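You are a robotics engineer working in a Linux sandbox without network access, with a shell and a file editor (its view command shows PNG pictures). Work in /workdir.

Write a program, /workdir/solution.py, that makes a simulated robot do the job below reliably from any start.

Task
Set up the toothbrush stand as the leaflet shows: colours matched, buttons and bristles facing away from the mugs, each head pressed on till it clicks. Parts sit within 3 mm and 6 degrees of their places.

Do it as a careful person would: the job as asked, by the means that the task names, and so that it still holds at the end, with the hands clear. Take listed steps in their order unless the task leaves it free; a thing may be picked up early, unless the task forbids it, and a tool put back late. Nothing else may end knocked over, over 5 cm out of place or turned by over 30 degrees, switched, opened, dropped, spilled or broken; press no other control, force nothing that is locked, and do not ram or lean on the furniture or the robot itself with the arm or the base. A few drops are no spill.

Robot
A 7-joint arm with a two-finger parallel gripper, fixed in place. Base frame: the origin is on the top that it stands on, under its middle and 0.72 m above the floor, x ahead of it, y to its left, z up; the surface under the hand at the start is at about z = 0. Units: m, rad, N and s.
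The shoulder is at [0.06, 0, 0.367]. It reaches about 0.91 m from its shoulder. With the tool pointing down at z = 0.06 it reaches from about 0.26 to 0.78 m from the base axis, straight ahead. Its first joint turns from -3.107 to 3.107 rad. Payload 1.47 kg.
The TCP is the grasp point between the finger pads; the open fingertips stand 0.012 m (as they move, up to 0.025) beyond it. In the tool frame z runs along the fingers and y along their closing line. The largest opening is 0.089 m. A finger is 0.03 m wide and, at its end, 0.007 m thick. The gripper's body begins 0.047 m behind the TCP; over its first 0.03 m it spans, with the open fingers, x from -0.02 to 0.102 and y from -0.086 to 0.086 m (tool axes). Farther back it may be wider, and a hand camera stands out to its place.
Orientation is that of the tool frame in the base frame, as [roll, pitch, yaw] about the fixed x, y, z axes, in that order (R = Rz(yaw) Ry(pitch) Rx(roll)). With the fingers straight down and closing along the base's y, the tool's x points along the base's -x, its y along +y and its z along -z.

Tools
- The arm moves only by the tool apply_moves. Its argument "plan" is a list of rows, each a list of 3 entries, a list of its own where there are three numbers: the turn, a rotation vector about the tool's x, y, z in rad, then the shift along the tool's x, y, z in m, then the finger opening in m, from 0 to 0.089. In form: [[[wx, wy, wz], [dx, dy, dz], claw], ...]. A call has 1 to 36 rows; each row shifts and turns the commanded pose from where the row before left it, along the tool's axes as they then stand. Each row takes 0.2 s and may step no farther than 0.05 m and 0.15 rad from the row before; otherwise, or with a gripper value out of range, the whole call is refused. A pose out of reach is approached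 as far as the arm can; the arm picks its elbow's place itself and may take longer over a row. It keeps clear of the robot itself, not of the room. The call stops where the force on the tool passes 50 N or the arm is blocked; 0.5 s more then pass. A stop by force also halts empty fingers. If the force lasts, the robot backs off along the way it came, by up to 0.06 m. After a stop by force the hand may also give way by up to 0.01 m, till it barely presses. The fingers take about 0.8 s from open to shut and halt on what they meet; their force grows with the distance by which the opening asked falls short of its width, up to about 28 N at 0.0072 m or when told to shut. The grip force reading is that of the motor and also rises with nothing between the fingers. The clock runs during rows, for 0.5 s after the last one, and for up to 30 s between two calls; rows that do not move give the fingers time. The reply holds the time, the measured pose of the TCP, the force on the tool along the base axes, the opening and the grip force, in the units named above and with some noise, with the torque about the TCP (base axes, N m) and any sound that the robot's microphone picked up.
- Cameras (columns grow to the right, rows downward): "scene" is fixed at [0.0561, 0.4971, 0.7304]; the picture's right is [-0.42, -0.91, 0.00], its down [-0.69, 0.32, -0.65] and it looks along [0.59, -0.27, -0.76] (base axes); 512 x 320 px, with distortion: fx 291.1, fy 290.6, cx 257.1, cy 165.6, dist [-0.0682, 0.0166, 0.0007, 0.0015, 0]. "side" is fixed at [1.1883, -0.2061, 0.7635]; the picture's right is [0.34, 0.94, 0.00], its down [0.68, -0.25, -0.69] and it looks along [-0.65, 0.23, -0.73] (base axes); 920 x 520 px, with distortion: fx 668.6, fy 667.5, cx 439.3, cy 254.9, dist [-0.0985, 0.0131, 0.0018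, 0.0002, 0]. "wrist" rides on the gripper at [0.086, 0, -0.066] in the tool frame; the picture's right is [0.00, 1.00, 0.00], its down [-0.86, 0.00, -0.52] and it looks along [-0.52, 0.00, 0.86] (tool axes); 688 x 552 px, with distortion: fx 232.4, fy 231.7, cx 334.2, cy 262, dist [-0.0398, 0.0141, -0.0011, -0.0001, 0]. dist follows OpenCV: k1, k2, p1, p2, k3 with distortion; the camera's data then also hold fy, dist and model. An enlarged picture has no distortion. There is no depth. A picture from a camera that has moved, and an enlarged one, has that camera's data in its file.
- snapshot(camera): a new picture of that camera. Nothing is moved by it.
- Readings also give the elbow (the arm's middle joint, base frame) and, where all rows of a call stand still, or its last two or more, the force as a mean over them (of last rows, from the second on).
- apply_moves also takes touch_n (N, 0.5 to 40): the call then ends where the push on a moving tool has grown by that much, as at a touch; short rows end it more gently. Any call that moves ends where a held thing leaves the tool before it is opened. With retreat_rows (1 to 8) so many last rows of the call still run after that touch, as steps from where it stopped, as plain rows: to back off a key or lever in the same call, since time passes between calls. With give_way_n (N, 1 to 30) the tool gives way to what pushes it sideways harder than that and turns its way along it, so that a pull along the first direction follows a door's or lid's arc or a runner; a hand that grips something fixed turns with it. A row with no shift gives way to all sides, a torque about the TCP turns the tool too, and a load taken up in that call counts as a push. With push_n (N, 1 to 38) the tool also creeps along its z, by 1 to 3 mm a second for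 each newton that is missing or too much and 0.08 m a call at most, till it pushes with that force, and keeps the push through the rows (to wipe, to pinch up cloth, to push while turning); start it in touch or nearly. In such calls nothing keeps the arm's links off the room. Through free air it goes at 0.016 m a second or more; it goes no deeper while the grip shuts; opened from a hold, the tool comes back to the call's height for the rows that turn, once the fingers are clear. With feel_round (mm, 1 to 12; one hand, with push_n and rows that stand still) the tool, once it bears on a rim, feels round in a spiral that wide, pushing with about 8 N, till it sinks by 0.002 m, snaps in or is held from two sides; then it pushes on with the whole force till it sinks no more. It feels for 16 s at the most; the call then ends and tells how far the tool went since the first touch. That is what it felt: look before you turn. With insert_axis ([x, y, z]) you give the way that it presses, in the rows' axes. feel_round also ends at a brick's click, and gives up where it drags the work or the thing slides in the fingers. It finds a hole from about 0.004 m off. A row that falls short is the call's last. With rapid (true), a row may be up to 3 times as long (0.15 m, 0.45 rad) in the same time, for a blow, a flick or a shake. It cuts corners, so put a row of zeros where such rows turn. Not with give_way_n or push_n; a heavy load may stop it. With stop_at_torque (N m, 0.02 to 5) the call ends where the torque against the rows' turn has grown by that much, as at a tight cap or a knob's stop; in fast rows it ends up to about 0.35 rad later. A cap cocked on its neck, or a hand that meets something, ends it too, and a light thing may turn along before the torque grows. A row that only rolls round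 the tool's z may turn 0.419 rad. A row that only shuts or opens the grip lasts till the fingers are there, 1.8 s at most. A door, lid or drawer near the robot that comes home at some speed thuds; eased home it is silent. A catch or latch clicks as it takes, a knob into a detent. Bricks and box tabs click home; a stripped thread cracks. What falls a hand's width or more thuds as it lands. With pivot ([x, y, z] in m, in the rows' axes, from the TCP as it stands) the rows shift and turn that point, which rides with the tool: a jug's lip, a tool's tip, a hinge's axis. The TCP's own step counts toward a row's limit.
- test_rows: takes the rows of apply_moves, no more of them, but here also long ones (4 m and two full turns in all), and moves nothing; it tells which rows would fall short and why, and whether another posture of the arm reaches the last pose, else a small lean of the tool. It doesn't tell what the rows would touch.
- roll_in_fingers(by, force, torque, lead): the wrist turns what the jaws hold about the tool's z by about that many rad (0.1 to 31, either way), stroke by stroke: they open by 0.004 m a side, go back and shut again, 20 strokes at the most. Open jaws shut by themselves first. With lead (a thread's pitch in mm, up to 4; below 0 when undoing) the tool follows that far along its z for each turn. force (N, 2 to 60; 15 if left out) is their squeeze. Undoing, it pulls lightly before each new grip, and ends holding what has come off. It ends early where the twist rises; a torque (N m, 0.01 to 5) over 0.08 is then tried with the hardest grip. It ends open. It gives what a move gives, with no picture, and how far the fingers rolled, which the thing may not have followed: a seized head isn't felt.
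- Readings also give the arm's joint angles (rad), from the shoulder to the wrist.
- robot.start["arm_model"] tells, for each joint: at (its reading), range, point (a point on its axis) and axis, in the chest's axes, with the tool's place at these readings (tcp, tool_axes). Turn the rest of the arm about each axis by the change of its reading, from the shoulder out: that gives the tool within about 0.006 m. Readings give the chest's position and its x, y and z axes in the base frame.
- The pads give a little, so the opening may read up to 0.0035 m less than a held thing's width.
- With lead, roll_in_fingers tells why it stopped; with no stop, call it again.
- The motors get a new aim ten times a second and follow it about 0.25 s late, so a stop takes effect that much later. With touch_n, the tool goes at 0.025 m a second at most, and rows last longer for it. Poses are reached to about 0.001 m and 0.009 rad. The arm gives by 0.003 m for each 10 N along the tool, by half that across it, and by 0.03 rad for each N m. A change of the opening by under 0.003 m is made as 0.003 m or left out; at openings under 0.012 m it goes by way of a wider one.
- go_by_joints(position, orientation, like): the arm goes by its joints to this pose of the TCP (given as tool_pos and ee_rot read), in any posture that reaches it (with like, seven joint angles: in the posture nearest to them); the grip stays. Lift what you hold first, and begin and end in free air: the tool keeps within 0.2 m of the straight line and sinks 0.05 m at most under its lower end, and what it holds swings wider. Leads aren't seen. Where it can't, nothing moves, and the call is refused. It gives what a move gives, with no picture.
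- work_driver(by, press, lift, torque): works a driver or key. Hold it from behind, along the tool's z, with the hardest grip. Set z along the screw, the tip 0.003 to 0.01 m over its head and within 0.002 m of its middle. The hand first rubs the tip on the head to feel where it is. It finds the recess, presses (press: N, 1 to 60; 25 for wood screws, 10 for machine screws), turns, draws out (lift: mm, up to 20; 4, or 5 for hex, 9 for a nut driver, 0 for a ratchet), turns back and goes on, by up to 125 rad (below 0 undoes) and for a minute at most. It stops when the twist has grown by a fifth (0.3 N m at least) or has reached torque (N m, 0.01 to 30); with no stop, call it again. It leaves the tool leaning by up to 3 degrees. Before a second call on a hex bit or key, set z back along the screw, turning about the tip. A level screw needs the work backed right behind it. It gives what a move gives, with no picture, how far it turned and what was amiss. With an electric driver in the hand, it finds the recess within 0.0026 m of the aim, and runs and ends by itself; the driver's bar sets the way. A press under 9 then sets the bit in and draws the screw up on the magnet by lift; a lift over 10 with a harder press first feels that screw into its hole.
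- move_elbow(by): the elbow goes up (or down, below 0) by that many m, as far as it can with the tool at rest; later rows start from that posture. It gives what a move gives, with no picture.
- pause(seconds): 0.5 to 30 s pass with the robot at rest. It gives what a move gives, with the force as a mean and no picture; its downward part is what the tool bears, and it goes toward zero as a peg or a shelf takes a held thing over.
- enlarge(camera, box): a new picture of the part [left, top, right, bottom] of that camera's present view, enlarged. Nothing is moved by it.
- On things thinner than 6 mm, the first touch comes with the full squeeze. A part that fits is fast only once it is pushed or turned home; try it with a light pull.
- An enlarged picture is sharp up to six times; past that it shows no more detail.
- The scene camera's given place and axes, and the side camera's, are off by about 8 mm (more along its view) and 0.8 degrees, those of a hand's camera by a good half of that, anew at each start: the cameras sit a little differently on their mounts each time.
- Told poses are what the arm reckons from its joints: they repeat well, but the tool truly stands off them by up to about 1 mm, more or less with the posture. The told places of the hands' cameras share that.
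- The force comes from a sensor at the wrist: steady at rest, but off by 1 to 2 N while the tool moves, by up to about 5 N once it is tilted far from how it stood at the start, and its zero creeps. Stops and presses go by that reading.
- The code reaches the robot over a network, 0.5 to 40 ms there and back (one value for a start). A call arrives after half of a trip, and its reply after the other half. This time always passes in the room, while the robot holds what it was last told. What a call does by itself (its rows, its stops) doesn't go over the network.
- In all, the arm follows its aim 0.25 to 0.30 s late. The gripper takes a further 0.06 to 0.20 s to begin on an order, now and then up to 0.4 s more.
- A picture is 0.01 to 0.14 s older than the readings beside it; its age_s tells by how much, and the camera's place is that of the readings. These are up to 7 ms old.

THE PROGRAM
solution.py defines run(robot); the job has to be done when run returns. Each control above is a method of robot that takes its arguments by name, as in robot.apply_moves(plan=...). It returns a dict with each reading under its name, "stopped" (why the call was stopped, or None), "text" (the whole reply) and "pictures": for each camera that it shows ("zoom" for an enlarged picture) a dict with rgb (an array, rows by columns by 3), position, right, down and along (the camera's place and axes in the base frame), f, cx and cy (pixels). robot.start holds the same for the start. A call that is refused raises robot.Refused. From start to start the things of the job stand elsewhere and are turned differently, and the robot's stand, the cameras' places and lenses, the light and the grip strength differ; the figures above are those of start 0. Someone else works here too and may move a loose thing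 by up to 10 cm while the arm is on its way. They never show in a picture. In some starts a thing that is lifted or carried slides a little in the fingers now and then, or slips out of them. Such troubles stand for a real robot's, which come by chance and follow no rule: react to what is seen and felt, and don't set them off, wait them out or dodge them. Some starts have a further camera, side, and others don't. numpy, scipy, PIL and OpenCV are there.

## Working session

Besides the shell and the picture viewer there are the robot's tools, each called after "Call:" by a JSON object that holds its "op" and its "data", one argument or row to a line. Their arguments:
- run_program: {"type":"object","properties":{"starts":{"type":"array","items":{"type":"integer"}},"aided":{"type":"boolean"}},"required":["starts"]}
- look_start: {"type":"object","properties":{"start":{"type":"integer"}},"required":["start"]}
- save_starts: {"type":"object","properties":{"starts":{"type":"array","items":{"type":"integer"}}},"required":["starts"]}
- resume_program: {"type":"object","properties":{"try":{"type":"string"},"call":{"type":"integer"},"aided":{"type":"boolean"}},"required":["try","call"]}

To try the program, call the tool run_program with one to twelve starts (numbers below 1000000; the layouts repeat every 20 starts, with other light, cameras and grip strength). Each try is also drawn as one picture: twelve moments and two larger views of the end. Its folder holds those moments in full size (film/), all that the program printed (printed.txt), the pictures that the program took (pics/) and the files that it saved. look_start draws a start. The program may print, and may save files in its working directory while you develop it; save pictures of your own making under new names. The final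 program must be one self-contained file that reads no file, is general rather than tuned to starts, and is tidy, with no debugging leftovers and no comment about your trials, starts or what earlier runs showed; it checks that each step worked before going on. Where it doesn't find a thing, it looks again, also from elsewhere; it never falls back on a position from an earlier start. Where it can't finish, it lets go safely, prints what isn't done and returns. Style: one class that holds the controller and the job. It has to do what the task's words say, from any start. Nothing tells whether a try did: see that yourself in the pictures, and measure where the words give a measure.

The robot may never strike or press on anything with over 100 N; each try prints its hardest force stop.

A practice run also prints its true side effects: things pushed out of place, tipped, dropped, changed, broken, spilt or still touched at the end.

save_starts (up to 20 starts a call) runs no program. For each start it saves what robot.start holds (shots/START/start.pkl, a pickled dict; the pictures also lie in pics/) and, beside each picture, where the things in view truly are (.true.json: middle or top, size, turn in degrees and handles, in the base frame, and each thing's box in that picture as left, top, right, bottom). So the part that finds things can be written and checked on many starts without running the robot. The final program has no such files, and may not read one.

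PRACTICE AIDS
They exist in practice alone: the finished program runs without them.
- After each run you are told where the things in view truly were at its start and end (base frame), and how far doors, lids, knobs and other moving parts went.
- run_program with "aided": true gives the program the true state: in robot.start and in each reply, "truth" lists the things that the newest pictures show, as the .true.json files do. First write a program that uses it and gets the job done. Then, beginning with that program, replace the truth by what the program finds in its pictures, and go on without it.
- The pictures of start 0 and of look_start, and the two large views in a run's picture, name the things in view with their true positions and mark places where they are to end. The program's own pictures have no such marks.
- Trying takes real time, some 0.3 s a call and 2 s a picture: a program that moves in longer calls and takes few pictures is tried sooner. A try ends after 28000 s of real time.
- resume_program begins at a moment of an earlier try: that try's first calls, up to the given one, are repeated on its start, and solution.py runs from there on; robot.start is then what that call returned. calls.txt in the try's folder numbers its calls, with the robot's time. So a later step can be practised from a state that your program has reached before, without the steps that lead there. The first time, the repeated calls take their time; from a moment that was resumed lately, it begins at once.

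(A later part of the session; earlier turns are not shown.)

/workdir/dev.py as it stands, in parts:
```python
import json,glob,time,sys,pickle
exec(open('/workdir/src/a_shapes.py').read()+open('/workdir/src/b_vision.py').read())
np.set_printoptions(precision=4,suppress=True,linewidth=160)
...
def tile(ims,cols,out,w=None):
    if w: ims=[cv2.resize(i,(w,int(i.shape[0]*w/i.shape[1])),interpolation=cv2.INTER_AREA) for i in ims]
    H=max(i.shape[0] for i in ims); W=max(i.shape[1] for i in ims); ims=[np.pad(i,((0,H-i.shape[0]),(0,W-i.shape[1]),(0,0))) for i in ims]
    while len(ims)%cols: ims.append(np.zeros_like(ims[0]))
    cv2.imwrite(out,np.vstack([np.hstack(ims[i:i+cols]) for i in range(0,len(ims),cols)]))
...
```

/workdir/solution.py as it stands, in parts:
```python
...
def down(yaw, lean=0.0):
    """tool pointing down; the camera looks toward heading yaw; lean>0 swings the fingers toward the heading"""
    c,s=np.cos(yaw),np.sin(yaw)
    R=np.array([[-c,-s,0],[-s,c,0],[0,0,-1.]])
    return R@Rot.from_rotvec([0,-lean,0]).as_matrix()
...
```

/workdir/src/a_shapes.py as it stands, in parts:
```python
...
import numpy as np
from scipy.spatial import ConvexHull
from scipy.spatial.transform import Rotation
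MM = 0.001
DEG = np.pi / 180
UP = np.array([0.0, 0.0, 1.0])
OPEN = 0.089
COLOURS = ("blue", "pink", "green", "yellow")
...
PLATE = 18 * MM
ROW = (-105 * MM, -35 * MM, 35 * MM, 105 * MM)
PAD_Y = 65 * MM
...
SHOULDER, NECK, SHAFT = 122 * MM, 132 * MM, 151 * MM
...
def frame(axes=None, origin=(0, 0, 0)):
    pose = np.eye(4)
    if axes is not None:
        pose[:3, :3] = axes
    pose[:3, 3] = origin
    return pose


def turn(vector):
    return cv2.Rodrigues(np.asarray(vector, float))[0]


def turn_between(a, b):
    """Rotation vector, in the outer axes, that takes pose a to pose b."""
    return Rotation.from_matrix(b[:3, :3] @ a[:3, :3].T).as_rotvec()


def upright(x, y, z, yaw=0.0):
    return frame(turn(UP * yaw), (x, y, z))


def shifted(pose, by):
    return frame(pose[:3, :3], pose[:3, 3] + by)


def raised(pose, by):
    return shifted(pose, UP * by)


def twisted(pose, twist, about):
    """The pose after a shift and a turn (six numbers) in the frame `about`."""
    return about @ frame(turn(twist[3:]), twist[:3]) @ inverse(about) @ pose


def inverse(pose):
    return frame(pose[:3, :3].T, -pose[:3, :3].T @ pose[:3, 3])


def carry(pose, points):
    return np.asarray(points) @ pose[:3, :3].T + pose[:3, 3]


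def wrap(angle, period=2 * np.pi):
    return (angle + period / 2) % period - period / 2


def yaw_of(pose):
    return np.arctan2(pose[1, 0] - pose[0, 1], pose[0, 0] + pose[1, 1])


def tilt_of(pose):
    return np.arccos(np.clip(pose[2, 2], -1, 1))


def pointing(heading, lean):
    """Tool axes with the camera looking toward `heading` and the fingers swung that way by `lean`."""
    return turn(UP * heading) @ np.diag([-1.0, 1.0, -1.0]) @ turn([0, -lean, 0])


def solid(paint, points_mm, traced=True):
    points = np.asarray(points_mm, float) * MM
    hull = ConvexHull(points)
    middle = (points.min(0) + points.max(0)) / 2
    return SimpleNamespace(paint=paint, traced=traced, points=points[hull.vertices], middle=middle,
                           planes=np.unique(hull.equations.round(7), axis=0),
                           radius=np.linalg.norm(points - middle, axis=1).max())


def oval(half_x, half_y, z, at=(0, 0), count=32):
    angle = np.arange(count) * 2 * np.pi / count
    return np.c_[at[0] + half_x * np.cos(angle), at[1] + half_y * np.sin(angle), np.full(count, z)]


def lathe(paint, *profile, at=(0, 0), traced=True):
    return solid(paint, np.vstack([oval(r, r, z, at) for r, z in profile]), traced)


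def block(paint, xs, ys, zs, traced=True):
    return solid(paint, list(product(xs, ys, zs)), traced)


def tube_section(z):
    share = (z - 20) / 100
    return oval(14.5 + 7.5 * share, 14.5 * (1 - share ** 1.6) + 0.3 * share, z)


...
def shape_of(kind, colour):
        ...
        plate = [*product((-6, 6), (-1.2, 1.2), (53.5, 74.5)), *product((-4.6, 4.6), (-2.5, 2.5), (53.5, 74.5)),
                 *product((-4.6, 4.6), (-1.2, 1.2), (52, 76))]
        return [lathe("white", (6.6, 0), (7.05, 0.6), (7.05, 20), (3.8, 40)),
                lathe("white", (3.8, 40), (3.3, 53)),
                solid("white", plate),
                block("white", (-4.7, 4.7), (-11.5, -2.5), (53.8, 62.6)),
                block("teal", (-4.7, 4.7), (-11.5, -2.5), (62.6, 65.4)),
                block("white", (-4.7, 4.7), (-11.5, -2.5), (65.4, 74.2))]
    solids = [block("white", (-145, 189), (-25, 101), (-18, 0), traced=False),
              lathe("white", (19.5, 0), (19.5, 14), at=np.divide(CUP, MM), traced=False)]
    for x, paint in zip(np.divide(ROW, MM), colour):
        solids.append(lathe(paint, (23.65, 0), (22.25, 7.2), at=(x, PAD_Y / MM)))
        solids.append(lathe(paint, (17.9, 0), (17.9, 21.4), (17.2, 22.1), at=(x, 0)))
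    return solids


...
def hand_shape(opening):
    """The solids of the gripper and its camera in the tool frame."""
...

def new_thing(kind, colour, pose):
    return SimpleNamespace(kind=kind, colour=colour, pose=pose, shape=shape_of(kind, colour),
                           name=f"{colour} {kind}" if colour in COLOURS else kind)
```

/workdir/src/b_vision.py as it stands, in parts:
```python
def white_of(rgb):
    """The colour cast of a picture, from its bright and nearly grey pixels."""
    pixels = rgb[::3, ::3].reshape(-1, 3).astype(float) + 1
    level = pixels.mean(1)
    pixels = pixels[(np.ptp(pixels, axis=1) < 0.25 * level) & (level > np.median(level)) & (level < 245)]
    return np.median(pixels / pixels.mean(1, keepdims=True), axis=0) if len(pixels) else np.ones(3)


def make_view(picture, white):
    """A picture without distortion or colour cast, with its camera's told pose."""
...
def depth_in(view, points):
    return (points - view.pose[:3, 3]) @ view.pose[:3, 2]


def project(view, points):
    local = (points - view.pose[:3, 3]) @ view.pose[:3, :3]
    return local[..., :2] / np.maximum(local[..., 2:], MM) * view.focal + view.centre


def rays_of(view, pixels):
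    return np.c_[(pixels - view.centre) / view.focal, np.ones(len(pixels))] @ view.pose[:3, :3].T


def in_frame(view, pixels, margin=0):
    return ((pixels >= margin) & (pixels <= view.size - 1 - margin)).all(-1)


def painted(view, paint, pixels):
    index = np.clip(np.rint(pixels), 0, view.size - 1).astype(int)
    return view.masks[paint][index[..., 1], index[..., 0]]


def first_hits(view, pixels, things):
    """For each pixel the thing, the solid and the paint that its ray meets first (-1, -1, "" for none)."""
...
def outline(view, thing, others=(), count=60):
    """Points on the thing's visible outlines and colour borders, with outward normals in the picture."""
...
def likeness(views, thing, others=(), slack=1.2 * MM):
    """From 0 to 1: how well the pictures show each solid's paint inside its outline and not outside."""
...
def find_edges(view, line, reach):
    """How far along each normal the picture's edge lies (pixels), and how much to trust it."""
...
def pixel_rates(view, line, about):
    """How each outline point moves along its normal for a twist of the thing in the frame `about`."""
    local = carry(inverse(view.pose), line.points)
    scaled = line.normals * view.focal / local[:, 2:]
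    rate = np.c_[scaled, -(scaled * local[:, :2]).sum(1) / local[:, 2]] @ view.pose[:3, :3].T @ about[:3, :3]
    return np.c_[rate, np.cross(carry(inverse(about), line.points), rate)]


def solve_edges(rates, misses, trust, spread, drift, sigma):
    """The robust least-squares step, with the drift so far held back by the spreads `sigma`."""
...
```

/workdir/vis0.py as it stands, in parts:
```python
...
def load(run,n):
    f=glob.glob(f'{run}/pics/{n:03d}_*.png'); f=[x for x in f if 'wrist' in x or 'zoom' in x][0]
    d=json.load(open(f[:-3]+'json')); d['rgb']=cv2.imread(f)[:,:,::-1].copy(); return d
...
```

View /workdir/v/a.png

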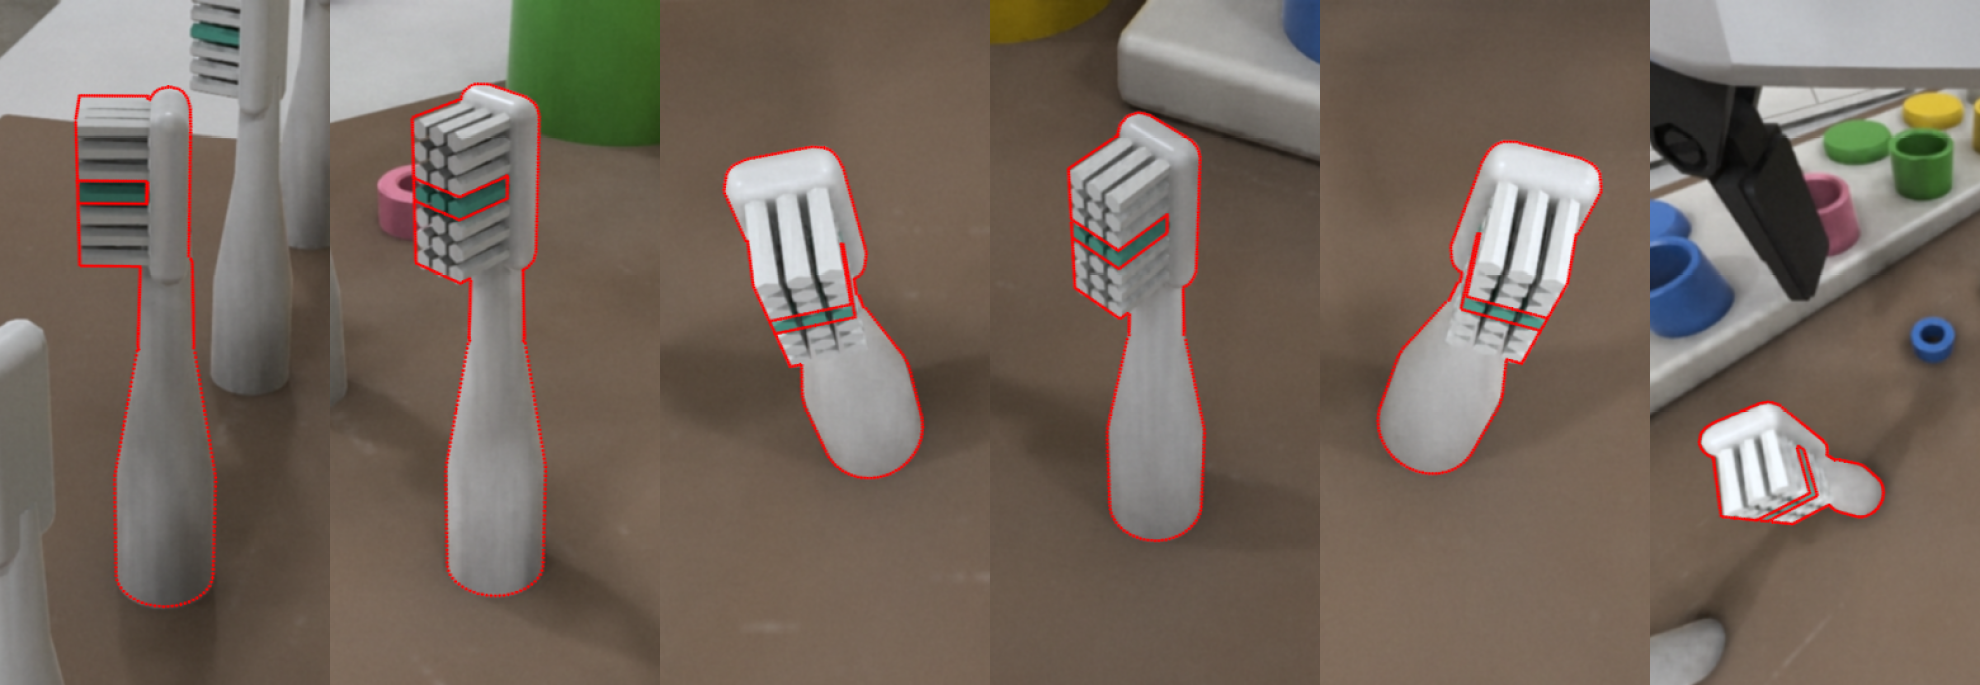

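```bash
cd /workdir; python3 - <<'E'
s=open('src/a_shapes.py').read()
a=s.index('def tube_section'); b=s.index('    solids = [block("white", (-145')
s=s[:a]+'''def rounded_block(paint, xs, ys, zs, radius):
    ball = np.array([p for p in product((-1, 0, 1), repeat=3) if any(p)], float)
    ball *= radius / np.linalg.norm(ball, axis=1, keepdims=True)
    corners = product(*[(low + radius, high - radius) for low, high in (xs, ys, zs)])
    return solid(paint, np.vstack([ball + corner for corner in corners]))


def tube_part(paint, *heights):
    shares = (np.array(heights) - 20) / 100
    return solid(paint, np.vstack([oval(14.6 + 7.4 * s, 14.6 * (1 - s ** 1.9) + 0.3 * s, z)
                                   for s, z in zip(shares, heights)]))


@lru_cache(maxsize=None)
def shape_of(kind, colour):
    """The solids of a part, in millimetres; the stand's colour is that of its four places."""
    if kind == "mug":
        return [lathe(colour, (28.35, 0), (24.5, 70), (22.5, 72))]
    if kind == "ring":
        return [lathe(colour, (9.2, 0), (9.8, 0.6), (9.8, 9.4), (9.2, 10))]
    if kind == "tube":
        return [lathe("teal", (15.1, 0), (15.1, 20)), tube_part("white", 20, 34), tube_part("red", 34, 39),
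                tube_part("teal", 39, 48, 57.5), tube_part("white", 57.5, 74, 90, 105, 120)]
    if kind == "handle":
        rim = oval(5.2, 8.7, 0)
        rim[:, 2] = -np.sqrt(13.7 ** 2 - rim[:, 0] ** 2)
        button = np.vstack([rim, oval(4.8, 8.05, -14)])[:, [0, 2, 1]] + [0, 0, 78]
        return [lathe("white", (12.7, 0), (13.6, 1), (13.6, 26)),
                lathe(colour, (13.65, 26), (13.65, 58)),
                lathe("white", (13.6, 58), (13.6, 88), (10.8, 121), (10, 122)),
                lathe("white", (5.1, 122), (5.1, 131.4), (4.5, 132)),
                lathe("steel", (3, 132), (3, 149.5), (1.8, 151)),
                solid(colour, button)]
    if kind == "head":
        return [lathe("white", (6.8, 0), (7.25, 0.5), (7.25, 18), (3.8, 40)),
                lathe("white", (3.8, 40), (3.4, 53)),
                rounded_block("white", (-5.9, 5.9), (-2.5, 2.85), (52, 76), 2.3),
                block("white", (-4.1, 4.1), (-11.1, -2.5), (54.4, 63.3)),
                block("teal", (-4.1, 4.1), (-11.1, -2.5), (63.3, 66.4)),
                block("white", (-4.1, 4.1), (-11.1, -2.5), (66.4, 74.5))]
'''+s[b:]
s=s.replace('traced=traced, points','traced=traced and paint != "red", points')
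open('src/a_shapes.py','w').write(s)
E
cat > src/c_search.py <<'E'
# Where a part must (+1) and must not (-1) show a paint ("own": its colour): millimetres along its
# axis, toward the camera and to both sides.
PROBES = {
    "mug": [("own", 1, 36, 0, 0), ("own", 1, 8, 26, 0), ("own", 1, 36, 0, 20), ("own", 1, 66, -15, 0),
            ("own", -1, 36, 0, 34), ("own", -1, 78, -28, 0), ("own", -1, -5, 32, 0)],
    "ring": [("own", 1, 7, 9, 0), ("own", 1, 9, 0, 7.5), ("own", 1, 9, -7.5, 0),
             ("own", -1, 7, 0, 15), ("own", -1, 13, -13, 0), ("own", -1, -3, 13, 0)],
    "handle": [("own", 1, 42, 13.5, 0), ("own", 1, 42, 10, 8), ("white", 1, 12, 13.5, 0), ("white", 1, 105, 12, 0),
               ("own", -1, 42, 0, 19), ("own", -1, 12, 13.5, 0)],
    "tube": [("teal", 1, 10, 15, 0), ("teal", 1, 10, 11, 9), ("teal", 1, 48, 14, 0), ("white", 1, 105, 0, 0),
             ("teal", -1, 10, 0, 21), ("teal", -1, -6, 18, 0)],
    "head": [("white", 1, 10, 2, 0), ("white", 1, 2, 4, 0), ("white", 1, 26, 0, 0), ("white", 1, 70, 0, 0),
             ("white", -1, 8, 0, 12), ("white", -1, 36, 0, 12), ("white", -1, -3, 11, 0)]}


def probe_scores(views, thing, feet, axis):
    """How well the part would match the pictures with its foot at each of `feet` and this axis."""
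    probes = [(thing.colour if paint == "own" else paint, sign, z * MM, front * MM, way * side * MM)
              for paint, sign, z, front, side in PROBES[thing.kind] for way in ((1, -1) if side else (1,))]
    signs = np.array([probe[1] for probe in probes])
    weights = np.where(signs > 0, 1 / (signs > 0).sum(), -1 / (signs < 0).sum())

    def shows(view, feet, probes):
        front = view.pose[:3, 3] - feet
        front -= np.outer(front @ axis, axis)
        front /= np.linalg.norm(front, axis=1, keepdims=True) + 1e-9
        side = np.cross(axis, front)
        pixels = [project(view, feet + z * axis + f * front + s * side) for _, _, z, f, s in probes]
        return (np.array([painted(view, probe[0], p) for probe, p in zip(probes, pixels)]),
                np.all([in_frame(view, p) for p in pixels], axis=0), pixels[0])

    needed = min(2, len(views))
    votes = sum(marks[0] & seen for marks, seen, _ in (shows(view, feet, probes[:1]) for view in views))
    live = np.flatnonzero(votes >= needed)
    total, count = np.zeros(len(live)), np.zeros(len(live))
    for view in views:
        marks, seen, pixels = shows(view, feet[live], probes)
        score = np.maximum(weights @ marks, 0)
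        seen[score > 0] &= first_hits(view, pixels[score > 0], view.hand)[0] < 0
        total += seen * score ** 2
        count += seen & (score > 0)
    scores = np.zeros(len(feet))
    scores[live] = total / (count + 1)
    return scores


def peaks(scores, points, apart, count):
    found, scores = [], scores.copy()
    while len(found) < count and len(scores) and scores.max() > 0.1:
        found.append(int(scores.argmax()))
        scores[np.linalg.norm(points - points[found[-1]], axis=1) < apart] = 0
    return found


def best_spin(views, thing, others):
    """Turn a part that has a front about its axis to where it matches best."""
    if thing.kind in ("mug", "ring"):
        return
    first, scores = thing.pose, []
    spins = np.arange(0, 180 if thing.kind == "tube" else 360, 12) * DEG
    for spin in spins:
        thing.pose = first @ upright(0, 0, 0, spin)
        scores.append(likeness(views, thing, others))
    scores = np.array(scores)
    thing.pose = first @ upright(0, 0, 0, spins[np.argmax(2 * scores + np.roll(scores, 1) + np.roll(scores, -1))])


def find_stand(view, height):
    """The best match for the stand in one picture: its score, pose and order of colours."""
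    spots = []
    for colour in COLOURS:
        _, _, stats, middles = cv2.connectedComponentsWithStats(view.masks[colour].astype(np.uint8))
        rays = rays_of(view, middles[1:])
        depth = (height + 7 * MM - view.pose[2, 3]) / np.minimum(rays[:, 2], -1e-3)
        area = stats[1:, cv2.CC_STAT_AREA] * (depth / view.focal[0]) ** 2
        pads = (area > 4e-4) & (area < 6e-3) & (depth < 2)
        spots += list((view.pose[:3, 3] + rays * depth[:, None])[pads])
    marks = [[(x, PAD_Y, 7 * MM), (x - 14 * MM, PAD_Y, 7 * MM), (x + 14 * MM, PAD_Y, 7 * MM),
              (x - 16 * MM, 0, 18 * MM), (x + 16 * MM, 0, 18 * MM)] for x in ROW]
    blanks = [(x + 35 * MM, y, 0) for x in ROW for y in (PAD_Y / 2, 90 * MM)]
    best = (0.0, None, None)
    for a, b in permutations(spots, 2):
        gap = np.linalg.norm(b - a) / (ROW[1] - ROW[0])
        places = round(gap)
        if not 1 <= places <= 3 or abs(gap - places) > 0.2:
            continue
        for first in range(4 - places):
            pose = upright(*(a + b)[:2] / 2, height, np.arctan2(*(b - a)[1::-1]))
            pose = pose @ frame(None, (-(ROW[first] + ROW[first + places]) / 2, -PAD_Y, 0))
            pixels = project(view, carry(pose, marks))
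            shown = {c: (painted(view, c, pixels) & in_frame(view, pixels)).mean(1) for c in COLOURS}
            order = max(permutations(COLOURS), key=lambda o: sum(shown[c][i] for i, c in enumerate(o)))
            score = (0.8 * np.mean([shown[c][i] for i, c in enumerate(order)])
                     + 0.2 * painted(view, "white", project(view, carry(pose, blanks))).mean())
            if score > best[0]:
                best = (score, pose, order)
    return best


def triangulate(first, second):
    """Points in space from the features that two pictures share."""
    finder = cv2.SIFT_create(contrastThreshold=0.02)
    (keys_a, marks_a), (keys_b, marks_b) = (finder.detectAndCompute((view.lab[..., 0] * 2.55).astype(np.uint8), None)
                                            for view in (first, second))
    if min(len(keys_a), len(keys_b)) < 2:
        return np.empty((0, 3))
    pairs = np.array([(keys_a[a.queryIdx].pt, keys_b[a.trainIdx].pt)
                      for a, b in cv2.BFMatcher().knnMatch(marks_a, marks_b, k=2)
                      if a.distance < 0.7 * b.distance]).reshape(-1, 2, 2)
    along_a, along_b = rays_of(first, pairs[:, 0]), rays_of(second, pairs[:, 1])
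    across = np.cross(along_a, along_b)
    depth = (np.cross(second.pose[:3, 3] - first.pose[:3, 3], along_b) * across).sum(1) / ((across ** 2).sum(1) + 1e-12)
    points = first.pose[:3, 3] + along_a * depth[:, None]
    return points[(depth > 0.05) & (depth < 1) & (np.linalg.norm(project(second, points) - pairs[:, 1], axis=1) < 1.2)]


E
sed -i "s#+open('/workdir/src/b_vision.py').read())#+open('/workdir/src/b_vision.py').read()+open('/workdir/src/c_search.py').read())#" dev.py
cat > t3.py <<'E'
from dev import *
for s in range(20):
    d=pickle.load(open(f'shots/{s}/start.pkl','rb')); o=f'{s}: '
    for c,p in d['pictures'].items():
        t=time.time(); w=white_of(p['rgb']); v=make_view(p,w); sc,pose,order=find_stand(v,0.026)
        o+=f"{c} {sc:.2f} "+(f"{pose[0,3]:.3f},{pose[1,3]:.3f},{yaw_of(pose)/DEG:.0f} {''.join(x[0] for x in order)}" if pose is not None else '')+f" w{w[0]/w[2]:.2f} | "
    print(o)
E
python3 t3.py
```

```text
0: scene 1.00 0.525,-0.070,135 bpgy w1.14 | wrist 1.00 0.521,-0.057,135 bpgy w1.11 | side 1.00 0.519,-0.063,135 bpgy w1.14 | 
1: scene 0.84 0.531,-0.058,135 bpgy w1.02 | wrist 1.00 0.523,-0.065,135 bpgy w1.03 | side 1.00 0.529,-0.046,135 bpgy w1.01 | 
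2: scene 1.00 0.321,-0.311,90 bpgy w1.03 | wrist 0.88 0.322,-0.310,90 bpgy w1.00 | side 1.00 0.322,-0.304,90 bpgy w1.08 | 
3: scene 0.84 0.330,-0.402,90 bpgy w1.15 | wrist 1.00 0.325,-0.409,90 bpgy w1.05 | side 1.00 0.338,-0.418,89 bpgy w1.16 | 
4: scene 1.00 0.516,0.016,136 bpgy w0.99 | wrist 1.00 0.520,0.016,136 bpgy w1.06 | side 1.00 0.522,0.012,135 bpgy w1.12 | 
5: scene 1.00 0.475,0.053,135 bpgy w1.06 | wrist 1.00 0.485,0.046,135 bpgy w1.16 | side 1.00 0.493,0.053,135 bpgy w1.16 | 
6: scene 0.86 0.486,-0.027,135 bpgy w1.13 | wrist 1.00 0.478,-0.017,135 bpgy w1.20 | side 1.00 0.477,-0.028,135 bpgy w1.23 | 
7: scene 1.00 0.520,-0.059,135 bpgy w1.14 | wrist 1.00 0.516,-0.056,134 bpgy w1.13 | side 1.00 0.520,-0.055,135 bpgy w1.24 | 
8: scene 0.90 0.485,-0.024,135 bpgy w1.11 | wrist 1.00 0.484,-0.022,135 bpgy w1.12 | side 0.90 0.483,-0.025,135 bpgy w1.22 | 
9: scene 0.88 0.518,-0.064,135 bpgy w1.13 | wrist 0.96 0.517,-0.055,135 bpgy w1.11 | side 1.00 0.533,-0.056,135 bpgy w1.07 | 
10: scene 0.92 0.314,-0.325,91 bpgy w1.13 | wrist 0.82 0.328,-0.309,90 bpgy w1.10 | side 0.96 0.328,-0.305,90 bpgy w1.12 | 
11: scene 1.00 0.499,0.043,136 bpgy w1.08 | wrist 0.92 0.481,0.036,136 bpgy w1.04 | side 1.00 0.499,0.041,135 bpgy w1.09 | 
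12: scene 0.95 0.559,0.008,135 bpgy w1.07 | wrist 1.00 0.550,-0.024,135 bpgy w1.03 | side 1.00 0.561,-0.027,135 bpgy w1.09 | 
13: scene 1.00 0.486,-0.110,135 bpgy w1.03 | wrist 0.46 0.488,0.007,134 pgyb w0.95 | side 1.00 0.482,-0.082,135 bpgy w1.11 | 
14: scene 0.78 0.451,-0.068,-47 ygpb w1.01 | wrist 1.00 0.486,-0.022,135 bpgy w1.08 | side 1.00 0.499,-0.018,135 bpgy w1.09 | 
15: scene 0.96 0.517,-0.122,135 bpgy w1.04 | wrist 0.96 0.523,-0.122,135 bpgy w0.98 | side 0.95 0.521,-0.119,135 bpgy w1.01 | 
16: scene 0.98 0.552,-0.024,134 bpgy w1.05 | wrist 0.88 0.555,-0.030,136 bpgy w1.10 | side 1.00 0.558,-0.011,135 bpgy w1.01 | 
17: scene 1.00 0.570,-0.019,136 bpgy w1.25 | wrist 1.00 0.558,-0.025,135 bpgy w1.11 | side 1.00 0.562,-0.031,135 bpgy w1.17 | 
18: scene 0.88 0.501,0.221,-180 bpgy w1.17 | wrist 0.96 0.507,0.223,-180 bpgy w1.12 | side 1.00 0.504,0.236,-180 bpgy w1.15 | 
19: scene 1.00 0.480,-0.011,135 bpgy w1.10 | wrist 0.84 0.482,-0.019,135 bpgy w1.15 | side 1.00 0.483,-0.024,135 bpgy w1.21 | 
```

```bash
cd /workdir; python3 - <<'E'
s=open('src/a_shapes.py').read()
s=s.replace('''    return SimpleNamespace(paint=paint, traced=traced and paint != "red", points=points[hull.vertices], middle=middle,
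                           planes=np.unique(hull.equations.round(7), axis=0),
                           radius=np.linalg.norm(points - middle, axis=1).max())''','''    return SimpleNamespace(paint=paint, traced=traced and paint != "red", points=points[hull.vertices],
                           faces=points[hull.simplices], planes=np.unique(hull.equations.round(7), axis=0),
                           middle=middle, radius=np.linalg.norm(points - middle, axis=1).max())''')
s=s.replace('''def new_thing(''','''CAMERA_BODY = [block("hand", (68, 104), (-15, 15), (-92, -47)),
               solid("hand", [*product((20,), (-6, 6), (-125, -105)), *product((75,), (-6, 6), (-92, -72))])]


@lru_cache(maxsize=None)
def skin_of(kind, colour):
    """Points spread over a part's surface."""
    gap = (8 if kind == "stand" else 4) * MM
    points = []
    for face in np.concatenate([body.faces for body in shape_of(kind, colour)]):
        count = int(np.ptp(face, axis=0).max() / gap) + 1
        a, b = np.triu_indices(count + 1)
        points.append(np.c_[a, b - a, count - b] @ face / count)
    points = np.vstack(points)
    points = points[np.argsort(-np.hypot(points[:, 0], points[:, 1]) - points[:, 2])]
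    return points[np.unique((points // gap).astype(int), axis=0, return_index=True)[1]]


def skin(thing, pose=None):
    return carry(thing.pose if pose is None else pose, skin_of(thing.kind, thing.colour))


def distance_to(solids, points):
    """A lower bound of the least distance from the points to the solids."""
    least = np.inf
    for body in solids:
        near = points[np.linalg.norm(points - body.middle, axis=1) < body.radius + 0.05]
        if len(near):
            least = min(least, (near @ body.planes[:, :3].T + body.planes[:, 3]).max(1).min())
    return least


def new_thing(''')
s=s.replace('''name=f"{colour} {kind}" if colour in COLOURS else kind)''','''name=f"{colour} {kind}" if colour in COLOURS else kind, seat=None, done=False)''')
open('src/a_shapes.py','w').write(s)
E
cat > src/d_arm.py <<'E'
# For each kind: width at the grip, height of the fingertips over its foot, opening on the way down.
GRIPS = {"mug": (52 * MM, 44 * MM, 68 * MM), "tube": (14 * MM, 92 * MM, 40 * MM), "handle": (27 * MM, 89 * MM, 41 * MM),
         "ring": (19.6 * MM, 2 * MM, 32 * MM), "head": (14.4 * MM, 9 * MM, 33 * MM)}
# How far above its seat a part's foot first meets what takes it.
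ENTRY = {"mug": 8 * MM, "tube": 14 * MM, "handle": 22 * MM, "ring": SHAFT - SHOULDER, "head": SHAFT - NECK}
STANDING = np.array([5 * MM, 5 * MM, 0, 0, 0, 20 * DEG])
STILL = [[0.0] * 3, [0.0] * 3]


class ToothbrushStand:
    """The controller of the arm and its camera, and the job."""

    def __init__(self, robot):
        start, model = robot.start, robot.start["arm_model"]
        self.robot = robot
        self.read(start)
        self.grip = OPEN
        chest = frame(np.array(start["chest axes"]).T, start["chest position"])
        self.rest, self.limits = np.array(model["at"]), np.array(model["range"])
        self.pivots, self.axes = carry(chest, model["point"]), np.array(model["axis"]) @ chest[:3, :3].T
        self.axes /= np.linalg.norm(self.axes, axis=1, keepdims=True)
        self.rest_tool = chest @ frame(Rotation.from_matrix(np.array(model["tool_axes"]).T).as_matrix(), model["tcp"])
        self.white = white_of(start["pictures"]["wrist"]["rgb"])
        self.lens = make_view(start["pictures"]["wrist"], self.white)
        self.mount = inverse(self.tool) @ self.lens.told
        self.correction = np.eye(4)
        self.mat = 8 * MM
        self.stand, self.things, self.clutter = None, [], np.empty((0, 3))
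        self.held, self.in_hand = None, None

    # Moving

    def read(self, reply):
        self.reply = reply
        self.tool = frame(Rotation.from_euler("xyz", reply["ee_rot"]).as_matrix(), reply["tool_pos"])
        self.opening, self.force = reply["gripper_width"], np.array(reply["ft_force"])

    def rows_through(self, poses, step):
        """Rows from where the tool is through these poses, none longer than `step`."""
        rows, here = [], self.tool
        for pose in poses:
            spin, shift = turn_between(here, pose), pose[:3, 3] - here[:3, 3]
            count = int(max(np.linalg.norm(shift) / step, np.linalg.norm(spin) / 0.14)) + 1
            for _ in range(count):
                rows.append([(spin @ here[:3, :3] / count).tolist(), (shift @ here[:3, :3] / count).tolist(), self.grip])
                here = frame(turn(spin / count) @ here[:3, :3], here[:3, 3] + shift / count)
        return rows

    def play(self, rows, **options):
        """Run the rows; returns why they stopped, or None."""
        for first in range(0, len(rows), 36):
            self.read(self.robot.apply_moves(plan=rows[first:first + 36], **options))
            dbg_reply(self, rows, options)  #DBG
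            if self.reply["stopped"]:
                return self.reply["stopped"]
        return None

    def move(self, *poses, step=0.03, **options):
        return self.play(self.rows_through(poses, step) + [[*STILL, self.grip]], **options)

    def set_grip(self, opening):
        self.grip = float(np.clip(opening, 0, OPEN))
        return self.play([[*STILL, self.grip]] * 3)

    def azimuth(self, pose):
        return np.arctan2(*(pose[:2, 3] - self.pivots[0, :2])[::-1])

    def wrist_turn(self, pose):
        """The turn of the hand from where its camera looks toward the robot: about the last joint's angle."""
        return wrap(self.azimuth(pose) - np.arctan2(pose[1, 1], pose[0, 1]) - np.pi / 2)

    def postures(self, poses):
        """For each pose: the joint angles with the elbow up, the joints' places and the strain (inf: out of reach)."""
        poses = np.array(poses)
        joints = np.array([[self.azimuth(pose), 0.3, 0, 2.0, 0, 0.9, self.wrist_turn(pose)] for pose in poses])
        for _ in range(20):
            axes, origin = np.tile(np.eye(3), (len(poses), 1, 1)), np.zeros((len(poses), 3))
            places, hinges = [], []
            for i in range(7):
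                places.append(axes @ self.pivots[i] + origin)
                hinges.append(axes @ self.axes[i])
                axes = axes @ Rotation.from_rotvec(np.outer(joints[:, i] - self.rest[i], self.axes[i])).as_matrix()
                origin = places[-1] - axes @ self.pivots[i]
            places, hinges = np.stack(places, 1), np.stack(hinges, 1)
            tcp = axes @ self.rest_tool[:3, 3] + origin
            spin = Rotation.from_matrix(poses[:, :3, :3] @ (axes @ self.rest_tool[:3, :3]).transpose(0, 2, 1))
            miss = np.c_[poses[:, :3, 3] - tcp, 0.3 * spin.as_rotvec()]
            rates = np.concatenate([np.cross(hinges, tcp[:, None] - places), 0.3 * hinges], axis=2)
            rates[:, 2] = 0
            step = (rates @ np.linalg.solve(rates.transpose(0, 2, 1) @ rates + 1e-4 * np.eye(6), miss[..., None]))[..., 0]
            joints = np.clip(joints + step / np.maximum(1, abs(step).max(1, keepdims=True) / 0.5), *self.limits.T)
        elbow, roll, pitch, last = joints[:, 3:].T
        room = np.array([(elbow - 0.62) / 0.5, (3.14 - elbow) / 0.2, (1.75 - abs(roll)) / 0.9, (pitch - 0.12) / 0.3,
                         (2.85 - abs(last)) / 0.7])
        strain = (np.clip(1 - room, 0, None) ** 2).sum(0)
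        strain[(room.min(0) < 0) | (np.linalg.norm(miss, axis=1) > MM)] = np.inf
        return joints, places, strain

    # Keeping clear

    def others(self, *left_out):
        return [thing for thing in [self.stand, *self.things]
                if thing is not None and thing.pose is not None and not any(thing is out for out in left_out)]

    def obstacles(self, *left_out):
        return np.vstack([self.clutter, *(skin(thing) for thing in self.others(self.held, *left_out))])

    def hand_room(self, poses, opening, points):
        """The least distance between the hand at these poses and the points or the mat."""
        solids = hand_shape(round(opening, 3)) + CAMERA_BODY
        corners, least = np.vstack([body.points for body in solids]), np.inf
        for pose in poses:
            near = points[abs(points - carry(pose, (0.02, 0, -0.06))).max(1) < 0.17]
            least = min(least, distance_to(solids, carry(inverse(pose), near)),
                        carry(pose, corners)[:, 2].min() - self.mat + 8 * MM)
        return least

    @staticmethod
    def arm_room(places, points):
        """The least distance between the arm's links and the points."""
        least = np.inf
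        points = points[points[:, 2] > places[:, 3:, 2].min() - 0.1]
        for joints in places if len(points) else ():
            for a, b in ((joints[1], joints[3]), (joints[3], joints[5]), (joints[5], joints[6])):
                share = np.clip((points - a) @ (b - a) / ((b - a) @ (b - a)), 0, 1)
                least = min(least, np.linalg.norm(points - a - np.outer(share, b - a), axis=1).min() - 0.055)
        return least

    def load_room(self, poses, points):
        """The least distance between the held thing and the points."""
        if self.held is None:
            return np.inf
        return min(distance_to(self.held.shape, carry(inverse(pose @ self.in_hand), points)) for pose in poses)

    def arc(self, goal):
        """Poses from the tool to the goal round the robot's base, with the last joint kept in its range."""
        start, base = self.tool, self.pivots[0] * [1, 1, 0]
        sweep = self.azimuth(goal) - self.azimuth(start)
        spin = sweep - (self.wrist_turn(goal) - self.wrist_turn(start))
        lean = turn_between(start, upright(0, 0, 0, -spin) @ goal)
        near, far = start[:3, 3] - base, turn(-UP * sweep) @ (goal[:3, 3] - base)
        count = int(max(np.linalg.norm(goal[:3, 3] - start[:3, 3]) / 0.02, abs(spin) / 0.11,
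                        np.linalg.norm(lean) / 0.08)) + 2
        shares = (1 - np.cos(np.linspace(0, np.pi, count + 1))) / 4 + np.linspace(0, 0.5, count + 1)
        return [frame(turn(UP * spin * s) @ turn(lean * s) @ start[:3, :3],
                      base + turn(UP * sweep * s) @ (near + (far - near) * s)) for s in shares]

    def route(self, goal):
        """The lowest way to the goal that is within reach and keeps clear of everything."""
        arc, points = self.arc(goal), self.obstacles()
        heights = np.array([pose[2, 3] for pose in arc])
        run = np.r_[0, np.cumsum(np.linalg.norm(np.diff([pose[:2, 3] for pose in arc], axis=0), axis=1))]
        opening = self.opening if self.held else max(self.opening, self.grip)
        best, best_room = None, 4 * MM
        for level, slope in product(np.arange(heights.min(), 0.42, 0.02), (1.0, np.inf)):
            ramps = np.minimum(heights[0] + slope * (run + 1e-9), heights[-1] + slope * (run[-1] - run + 1e-9))
            path = [raised(pose, max(0, min(level, ramp) - z)) for pose, z, ramp in zip(arc, heights, ramps)]
            room = min(self.hand_room(path, opening, points), self.load_room(path, points))
            if room <= best_room:
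                continue
            _, places, strain = self.postures(path)
            room = min(room, self.arm_room(places[::2], points))
            if room > best_room and np.isfinite(strain[3:-1]).all():
                best, best_room = path + [goal], room
                if room > 16 * MM:
                    break
        return best

    def travel(self, goal):
        path = self.route(goal)
        if path is None:
            raise RuntimeError("no clear way for the hand")
        stopped = self.move(*path, step=0.04)
        if stopped:
            raise RuntimeError(f"the move was stopped: {stopped}")

    def unfold(self, goal):
        """Go up, then by the joints to the goal, with the elbow up and the last joint mid-range."""
        self.move(raised(self.tool, max(0, goal[2, 3] - self.tool[2, 3])))
        self.read(self.robot.go_by_joints(position=goal[:3, 3].tolist(), like=self.postures([goal])[0][0].tolist(),
                                          orientation=Rotation.from_matrix(goal[:3, :3]).as_euler("xyz").tolist()))
        self.move(goal)

E
cat > src/e_look.py <<'E'
    # Looking

    def look(self, at=None):
        """A picture of the hand camera; with `at`, enlarged round these points."""
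        if at is None:
            picture = self.robot.snapshot(camera="wrist")["pictures"]["wrist"]
        else:
            self.lens.pose = self.tool @ self.mount @ self.correction
            pixels = np.clip(project(self.lens, at), 0, self.lens.size)
            half = np.clip((np.ptp(pixels, axis=0) / 2 + 12) / self.lens.size, 1 / 12, 0.5).max() * self.lens.size
            middle = np.clip((pixels.min(0) + pixels.max(0)) / 2, half, self.lens.size - half)
            box = np.r_[middle - half, middle + half].astype(int).tolist()
            picture = self.robot.enlarge(camera="wrist", box=box)["pictures"]["zoom"]
        view = make_view(picture, self.white)
        view.pose, view.tool = view.told @ self.correction, view.told @ inverse(self.mount)
        view.hand = [SimpleNamespace(pose=view.tool, shape=hand_shape(round(self.opening, 3)))]
        dbg_view(self, view)  #DBG
        return view

    def viewpoint(self, target, wrist_turn, lean, distance):
        """The tool pose from which the camera looks at the target."""
        tool = frame(pointing(self.azimuth(frame(None, target)) + np.pi - wrist_turn, lean))
        camera = tool @ self.mount
        return shifted(tool, target - distance * camera[:3, 2] - camera[:3, 3])

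    def locate_stand(self):
        """Find the stand roughly, from the first pictures or else by looking round."""
        guesses = [find_stand(make_view(picture, white_of(picture["rgb"])), self.mat + PLATE)
                   for picture in self.robot.start["pictures"].values()]
        targets = [pose[:3, 3] for score, pose, _ in sorted(guesses, key=lambda guess: -guess[0]) if score > 0.7]
        targets += [self.pivots[0] * [1, 1, 0] + turn(UP * angle * DEG) @ [0.45, 0, 0] for angle in (0, -50, 50, -95, 95)]
        for target in targets:
            goal = self.viewpoint(target, 0, -0.2, 0.45)
            if np.isfinite(self.postures([goal])[2][0]):
                self.unfold(goal)
                view = self.look()
                score, pose, order = find_stand(view, self.mat + PLATE)
                if score > 0.85:
                    self.stand = new_thing("stand", order, pose)
                    return view
        raise RuntimeError("the stand was not found")

    def calibrate(self, views):
        """Fit the stand's pose and the camera's true place on the hand to several pictures together."""
        first, drift = self.stand.pose, np.zeros(12)
        sigma = np.array([20 * MM, 20 * MM, 0.02 * MM, 1e-6, 1e-6, 5 * DEG, *[5 * MM] * 3, *[DEG] * 3])
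        for reach in np.array([13, 10, 7, 5, 3, 2, 1.5, 1.5]) * MM:
            parts = []
            for view in views:
                line = outline(view, self.stand, self.others(self.stand))
                span = max(2.5, reach * view.focal[0] / depth_in(view, line.points).mean())
                rates = np.c_[pixel_rates(view, line, self.stand.pose), -pixel_rates(view, line, view.pose)]
                parts.append((rates, *find_edges(view, line, span), np.full(len(rates), max(1.0, span / 3))))
            drift += solve_edges(*map(np.concatenate, zip(*parts)), drift, sigma)
            self.stand.pose, self.correction = twisted(first, drift[:6], first), frame(turn(drift[9:]), drift[6:9])
            for view in views:
                view.pose = view.told @ self.correction
        dbg('cal', (drift[6:9] / MM).round(2), (drift[9:] / DEG).round(2), show(self.stand.pose), likeness(views, self.stand))  #DBG
        if likeness(views, self.stand) < 0.7:
            raise RuntimeError("the pictures of the stand don't agree")

    def survey(self):
        """Look over the whole mat from several sides: the stand, the camera, the parts and what else stands near."""
        wide, close = [self.locate_stand()], []
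        for spot, wrist_turn, lean, distance in (((0.02, 0.02), 1.5, 0, 0.35), ((-0.17, -0.06), 0.5, -0.3, 0.36),
                                                 ((0, 0.02), 0, -0.4, 0.33), ((0, 0.02), -0.9, 0.15, 0.35),
                                                 ((0, 0.02), -1.7, -0.1, 0.34), ((0.18, -0.05), -0.3, 0, 0.36)):
            goal = self.viewpoint(carry(self.stand.pose, (*spot, 0)), wrist_turn, lean, distance)
            goal = raised(goal, max(0, 0.26 - goal[2, 3]))
            if self.route(goal) is None:
                continue
            self.travel(goal)
            wide.append(self.look())
            if abs(spot[0]) < 0.1:
                close.append(self.look(skin(self.stand)))
        self.calibrate(close)
        for view in wide:
            view.pose = view.told @ self.correction
        self.things = [new_thing(kind, colour, None) for kind in ("mug", "handle", "ring") for colour in self.stand.colour]
        self.things += [new_thing("tube", None, None)] + [new_thing("head", None, None) for _ in ROW]
        for thing in self.things:
            self.search(thing, wide)
        points = np.vstack([triangulate(a, b) for a, b in zip(wide, wide[1:])])
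        self.clutter = self.without_parts(points)
        dbg_save('survey', wide, close, self.clutter, self.stand, self.things, self.correction)  #DBG

    def without_parts(self, points):
        """Those of the points that lie close together, above the table and on none of the parts, with a margin."""
        points = points[(points[:, 2] > 0.04) & (np.linalg.norm(points - self.stand.pose[:3, 3], axis=1) < 0.7)
                        & (np.linalg.norm((points - self.pivots[0])[:, :2], axis=1) > 0.17)]
        known = np.vstack([skin(thing)[::5] for thing in self.others()])
        points = points[cKDTree(known).query(points)[0] > 0.03]
        points = points[cKDTree(points).query_ball_point(points, 0.03, return_length=True) > 3]
        points = (points[:, None] + 0.02 * np.vstack([np.eye(3), -np.eye(3)])).reshape(-1, 3)
        return points[np.unique((points // 0.015).astype(int), axis=0, return_index=True)[1]]

    def search(self, thing, views, near=None):
        """Find a thing that stands on the mat, anywhere or within a hand's span of `near`."""
        if near is None:
            grid = np.mgrid[-0.5:0.45:2.5 * MM, -0.3:0.24:2.5 * MM].reshape(2, -1).T
            feet = carry(self.stand.pose, np.c_[grid, np.full(len(grid), -PLATE)])
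        else:
            grid = np.mgrid[-0.14:0.14:1.5 * MM, -0.14:0.14:1.5 * MM].reshape(2, -1).T
            feet = np.c_[grid + near[:2], np.full(len(grid), self.mat)]
        others = self.others(thing, self.held)
        taken = np.vstack([skin(other)[:, :2] for other in others])
        feet = feet[cKDTree(taken).query(feet[:, :2], distance_upper_bound=0.02)[0] > 8 * MM]
        scores = probe_scores(views, thing, feet, UP)
        best, best_pose = 0.5, None
        for k in peaks(scores, feet, 12 * MM, 4):
            thing.pose = upright(*feet[k])
            fit(views, thing, STANDING * [1, 1, 0, 0, 0, 0], others)
            best_spin(views, thing, others)
            score = fit(views, thing, STANDING, others)
            dbg2('   cand', thing.name, round(scores[k], 2), round(score, 2), show(thing.pose))  #DBG
            if score > best:
                best, best_pose = score, thing.pose
        thing.pose = best_pose
        dbg('search', thing.name, round(best, 2), show(best_pose))  #DBG
        return best_pose is not None

E
cat > src/z_run.py <<'E'

def run(robot):
    ToothbrushStand(robot).run()
E
cat > src/dbg.py <<'E'

import pickle, time, os
np.set_printoptions(precision=4, suppress=True, linewidth=170)
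_S = SimpleNamespace(job=None, n=0, t0=time.time())
def show(p):
    return 'None' if p is None else f"({p[0,3]*1e3:.1f},{p[1,3]*1e3:.1f},{p[2,3]*1e3:.1f}) yaw {yaw_of(p)/DEG:.1f} tilt {tilt_of(p)/DEG:.1f}"
def _log(*a):
    with open('log.txt', 'a') as f: print(f"[{_S.job.reply['clock'] if _S.job else 0:.0f}|c{_S.n}]", *a, file=f)
def dbg(*a): _log(*a)
def dbg2(*a): _log('  .', *a)
def dbg_reply(job, rows, options):
    _S.job = job; _S.n += 1; r = job.reply
    extra = [l for l in r['text'].split('\n') if l.split(':')[0] not in ('clock','tool_pos','ee_rot','ft_force','moment','gripper_width','gripper_force','joint angles','elbow','chest position','chest axes') and not l.startswith('joints allow')]
    _log('  >', len(rows), options or '', r['tool_pos'], 'F', r['ft_force'], 'w', r['gripper_width'], r['gripper_force'], 'q', np.round(r['joint angles'], 1).tolist(), r['stopped'] or '', *extra)
def dbg_view(job, view):
    _S.job = job; _S.n += 1; view.n = _S.n
def dbg_save(name, *items):
    def slim(x):
        if isinstance(x, list): return [slim(y) for y in x]
        if hasattr(x, 'lab'): return SimpleNamespace(told=x.told, tool=x.tool)
        return x
    pickle.dump([slim(i) for i in items], open(name + '.pkl', 'wb'))
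def dbg_draw(view, things, others=(), tag=''):
    im = (cv2.cvtColor(view.lab, cv2.COLOR_Lab2BGR) * 255).clip(0, 255).astype(np.uint8)
    for t in things:
        if t.pose is None: continue
        l = outline(view, t, [o for o in others if o is not t], count=110)
        for p in l.pixels: cv2.circle(im, tuple(np.round(p * 16).astype(int)), 10, (0, 0, 255), -1, cv2.LINE_AA, 4)
    im = im[::-1, ::-1].copy(); cv2.putText(im, f'{view.n} {tag}', (4, 20), 0, 0.7, (0, 255, 255), 2)
    cv2.imwrite(f'd{view.n:03d}.jpg', im, [cv2.IMWRITE_JPEG_QUALITY, 88])
E
sed -i 's/from scipy.spatial import ConvexHull/from scipy.spatial import ConvexHull, cKDTree/' src/a_shapes.py
cat > build.py <<'E'
import sys,glob
final='final' in sys.argv
s=''.join(open(f).read() for f in sorted(glob.glob('/workdir/src/[a-z]_*.py')))
if final: s=''.join(l for l in s.splitlines(True) if '#DBG' not in l)
else:
    s+=open('/workdir/src/dbg.py').read()
    for a in sys.argv[1:]: s+='\n'+open(a).read()
open('/workdir/solution.py','w').write(s)
compile(s,'solution.py','exec')
E
cat > x_survey.py <<'E'
def run(robot):
    j=ToothbrushStand(robot); t=time.process_time(); j.survey(); dbg('cpu',time.process_time()-t)
    for w in (0.089,0.03):
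        j.set_grip(w); j.look(carry(j.tool,[(x,y,z) for x in (-.015,.015) for y in (-w/2-.01,w/2+.01) for z in (-0.01,0.025)]))
E
python3 build.py x_survey.py
```

```text
(no output)
```

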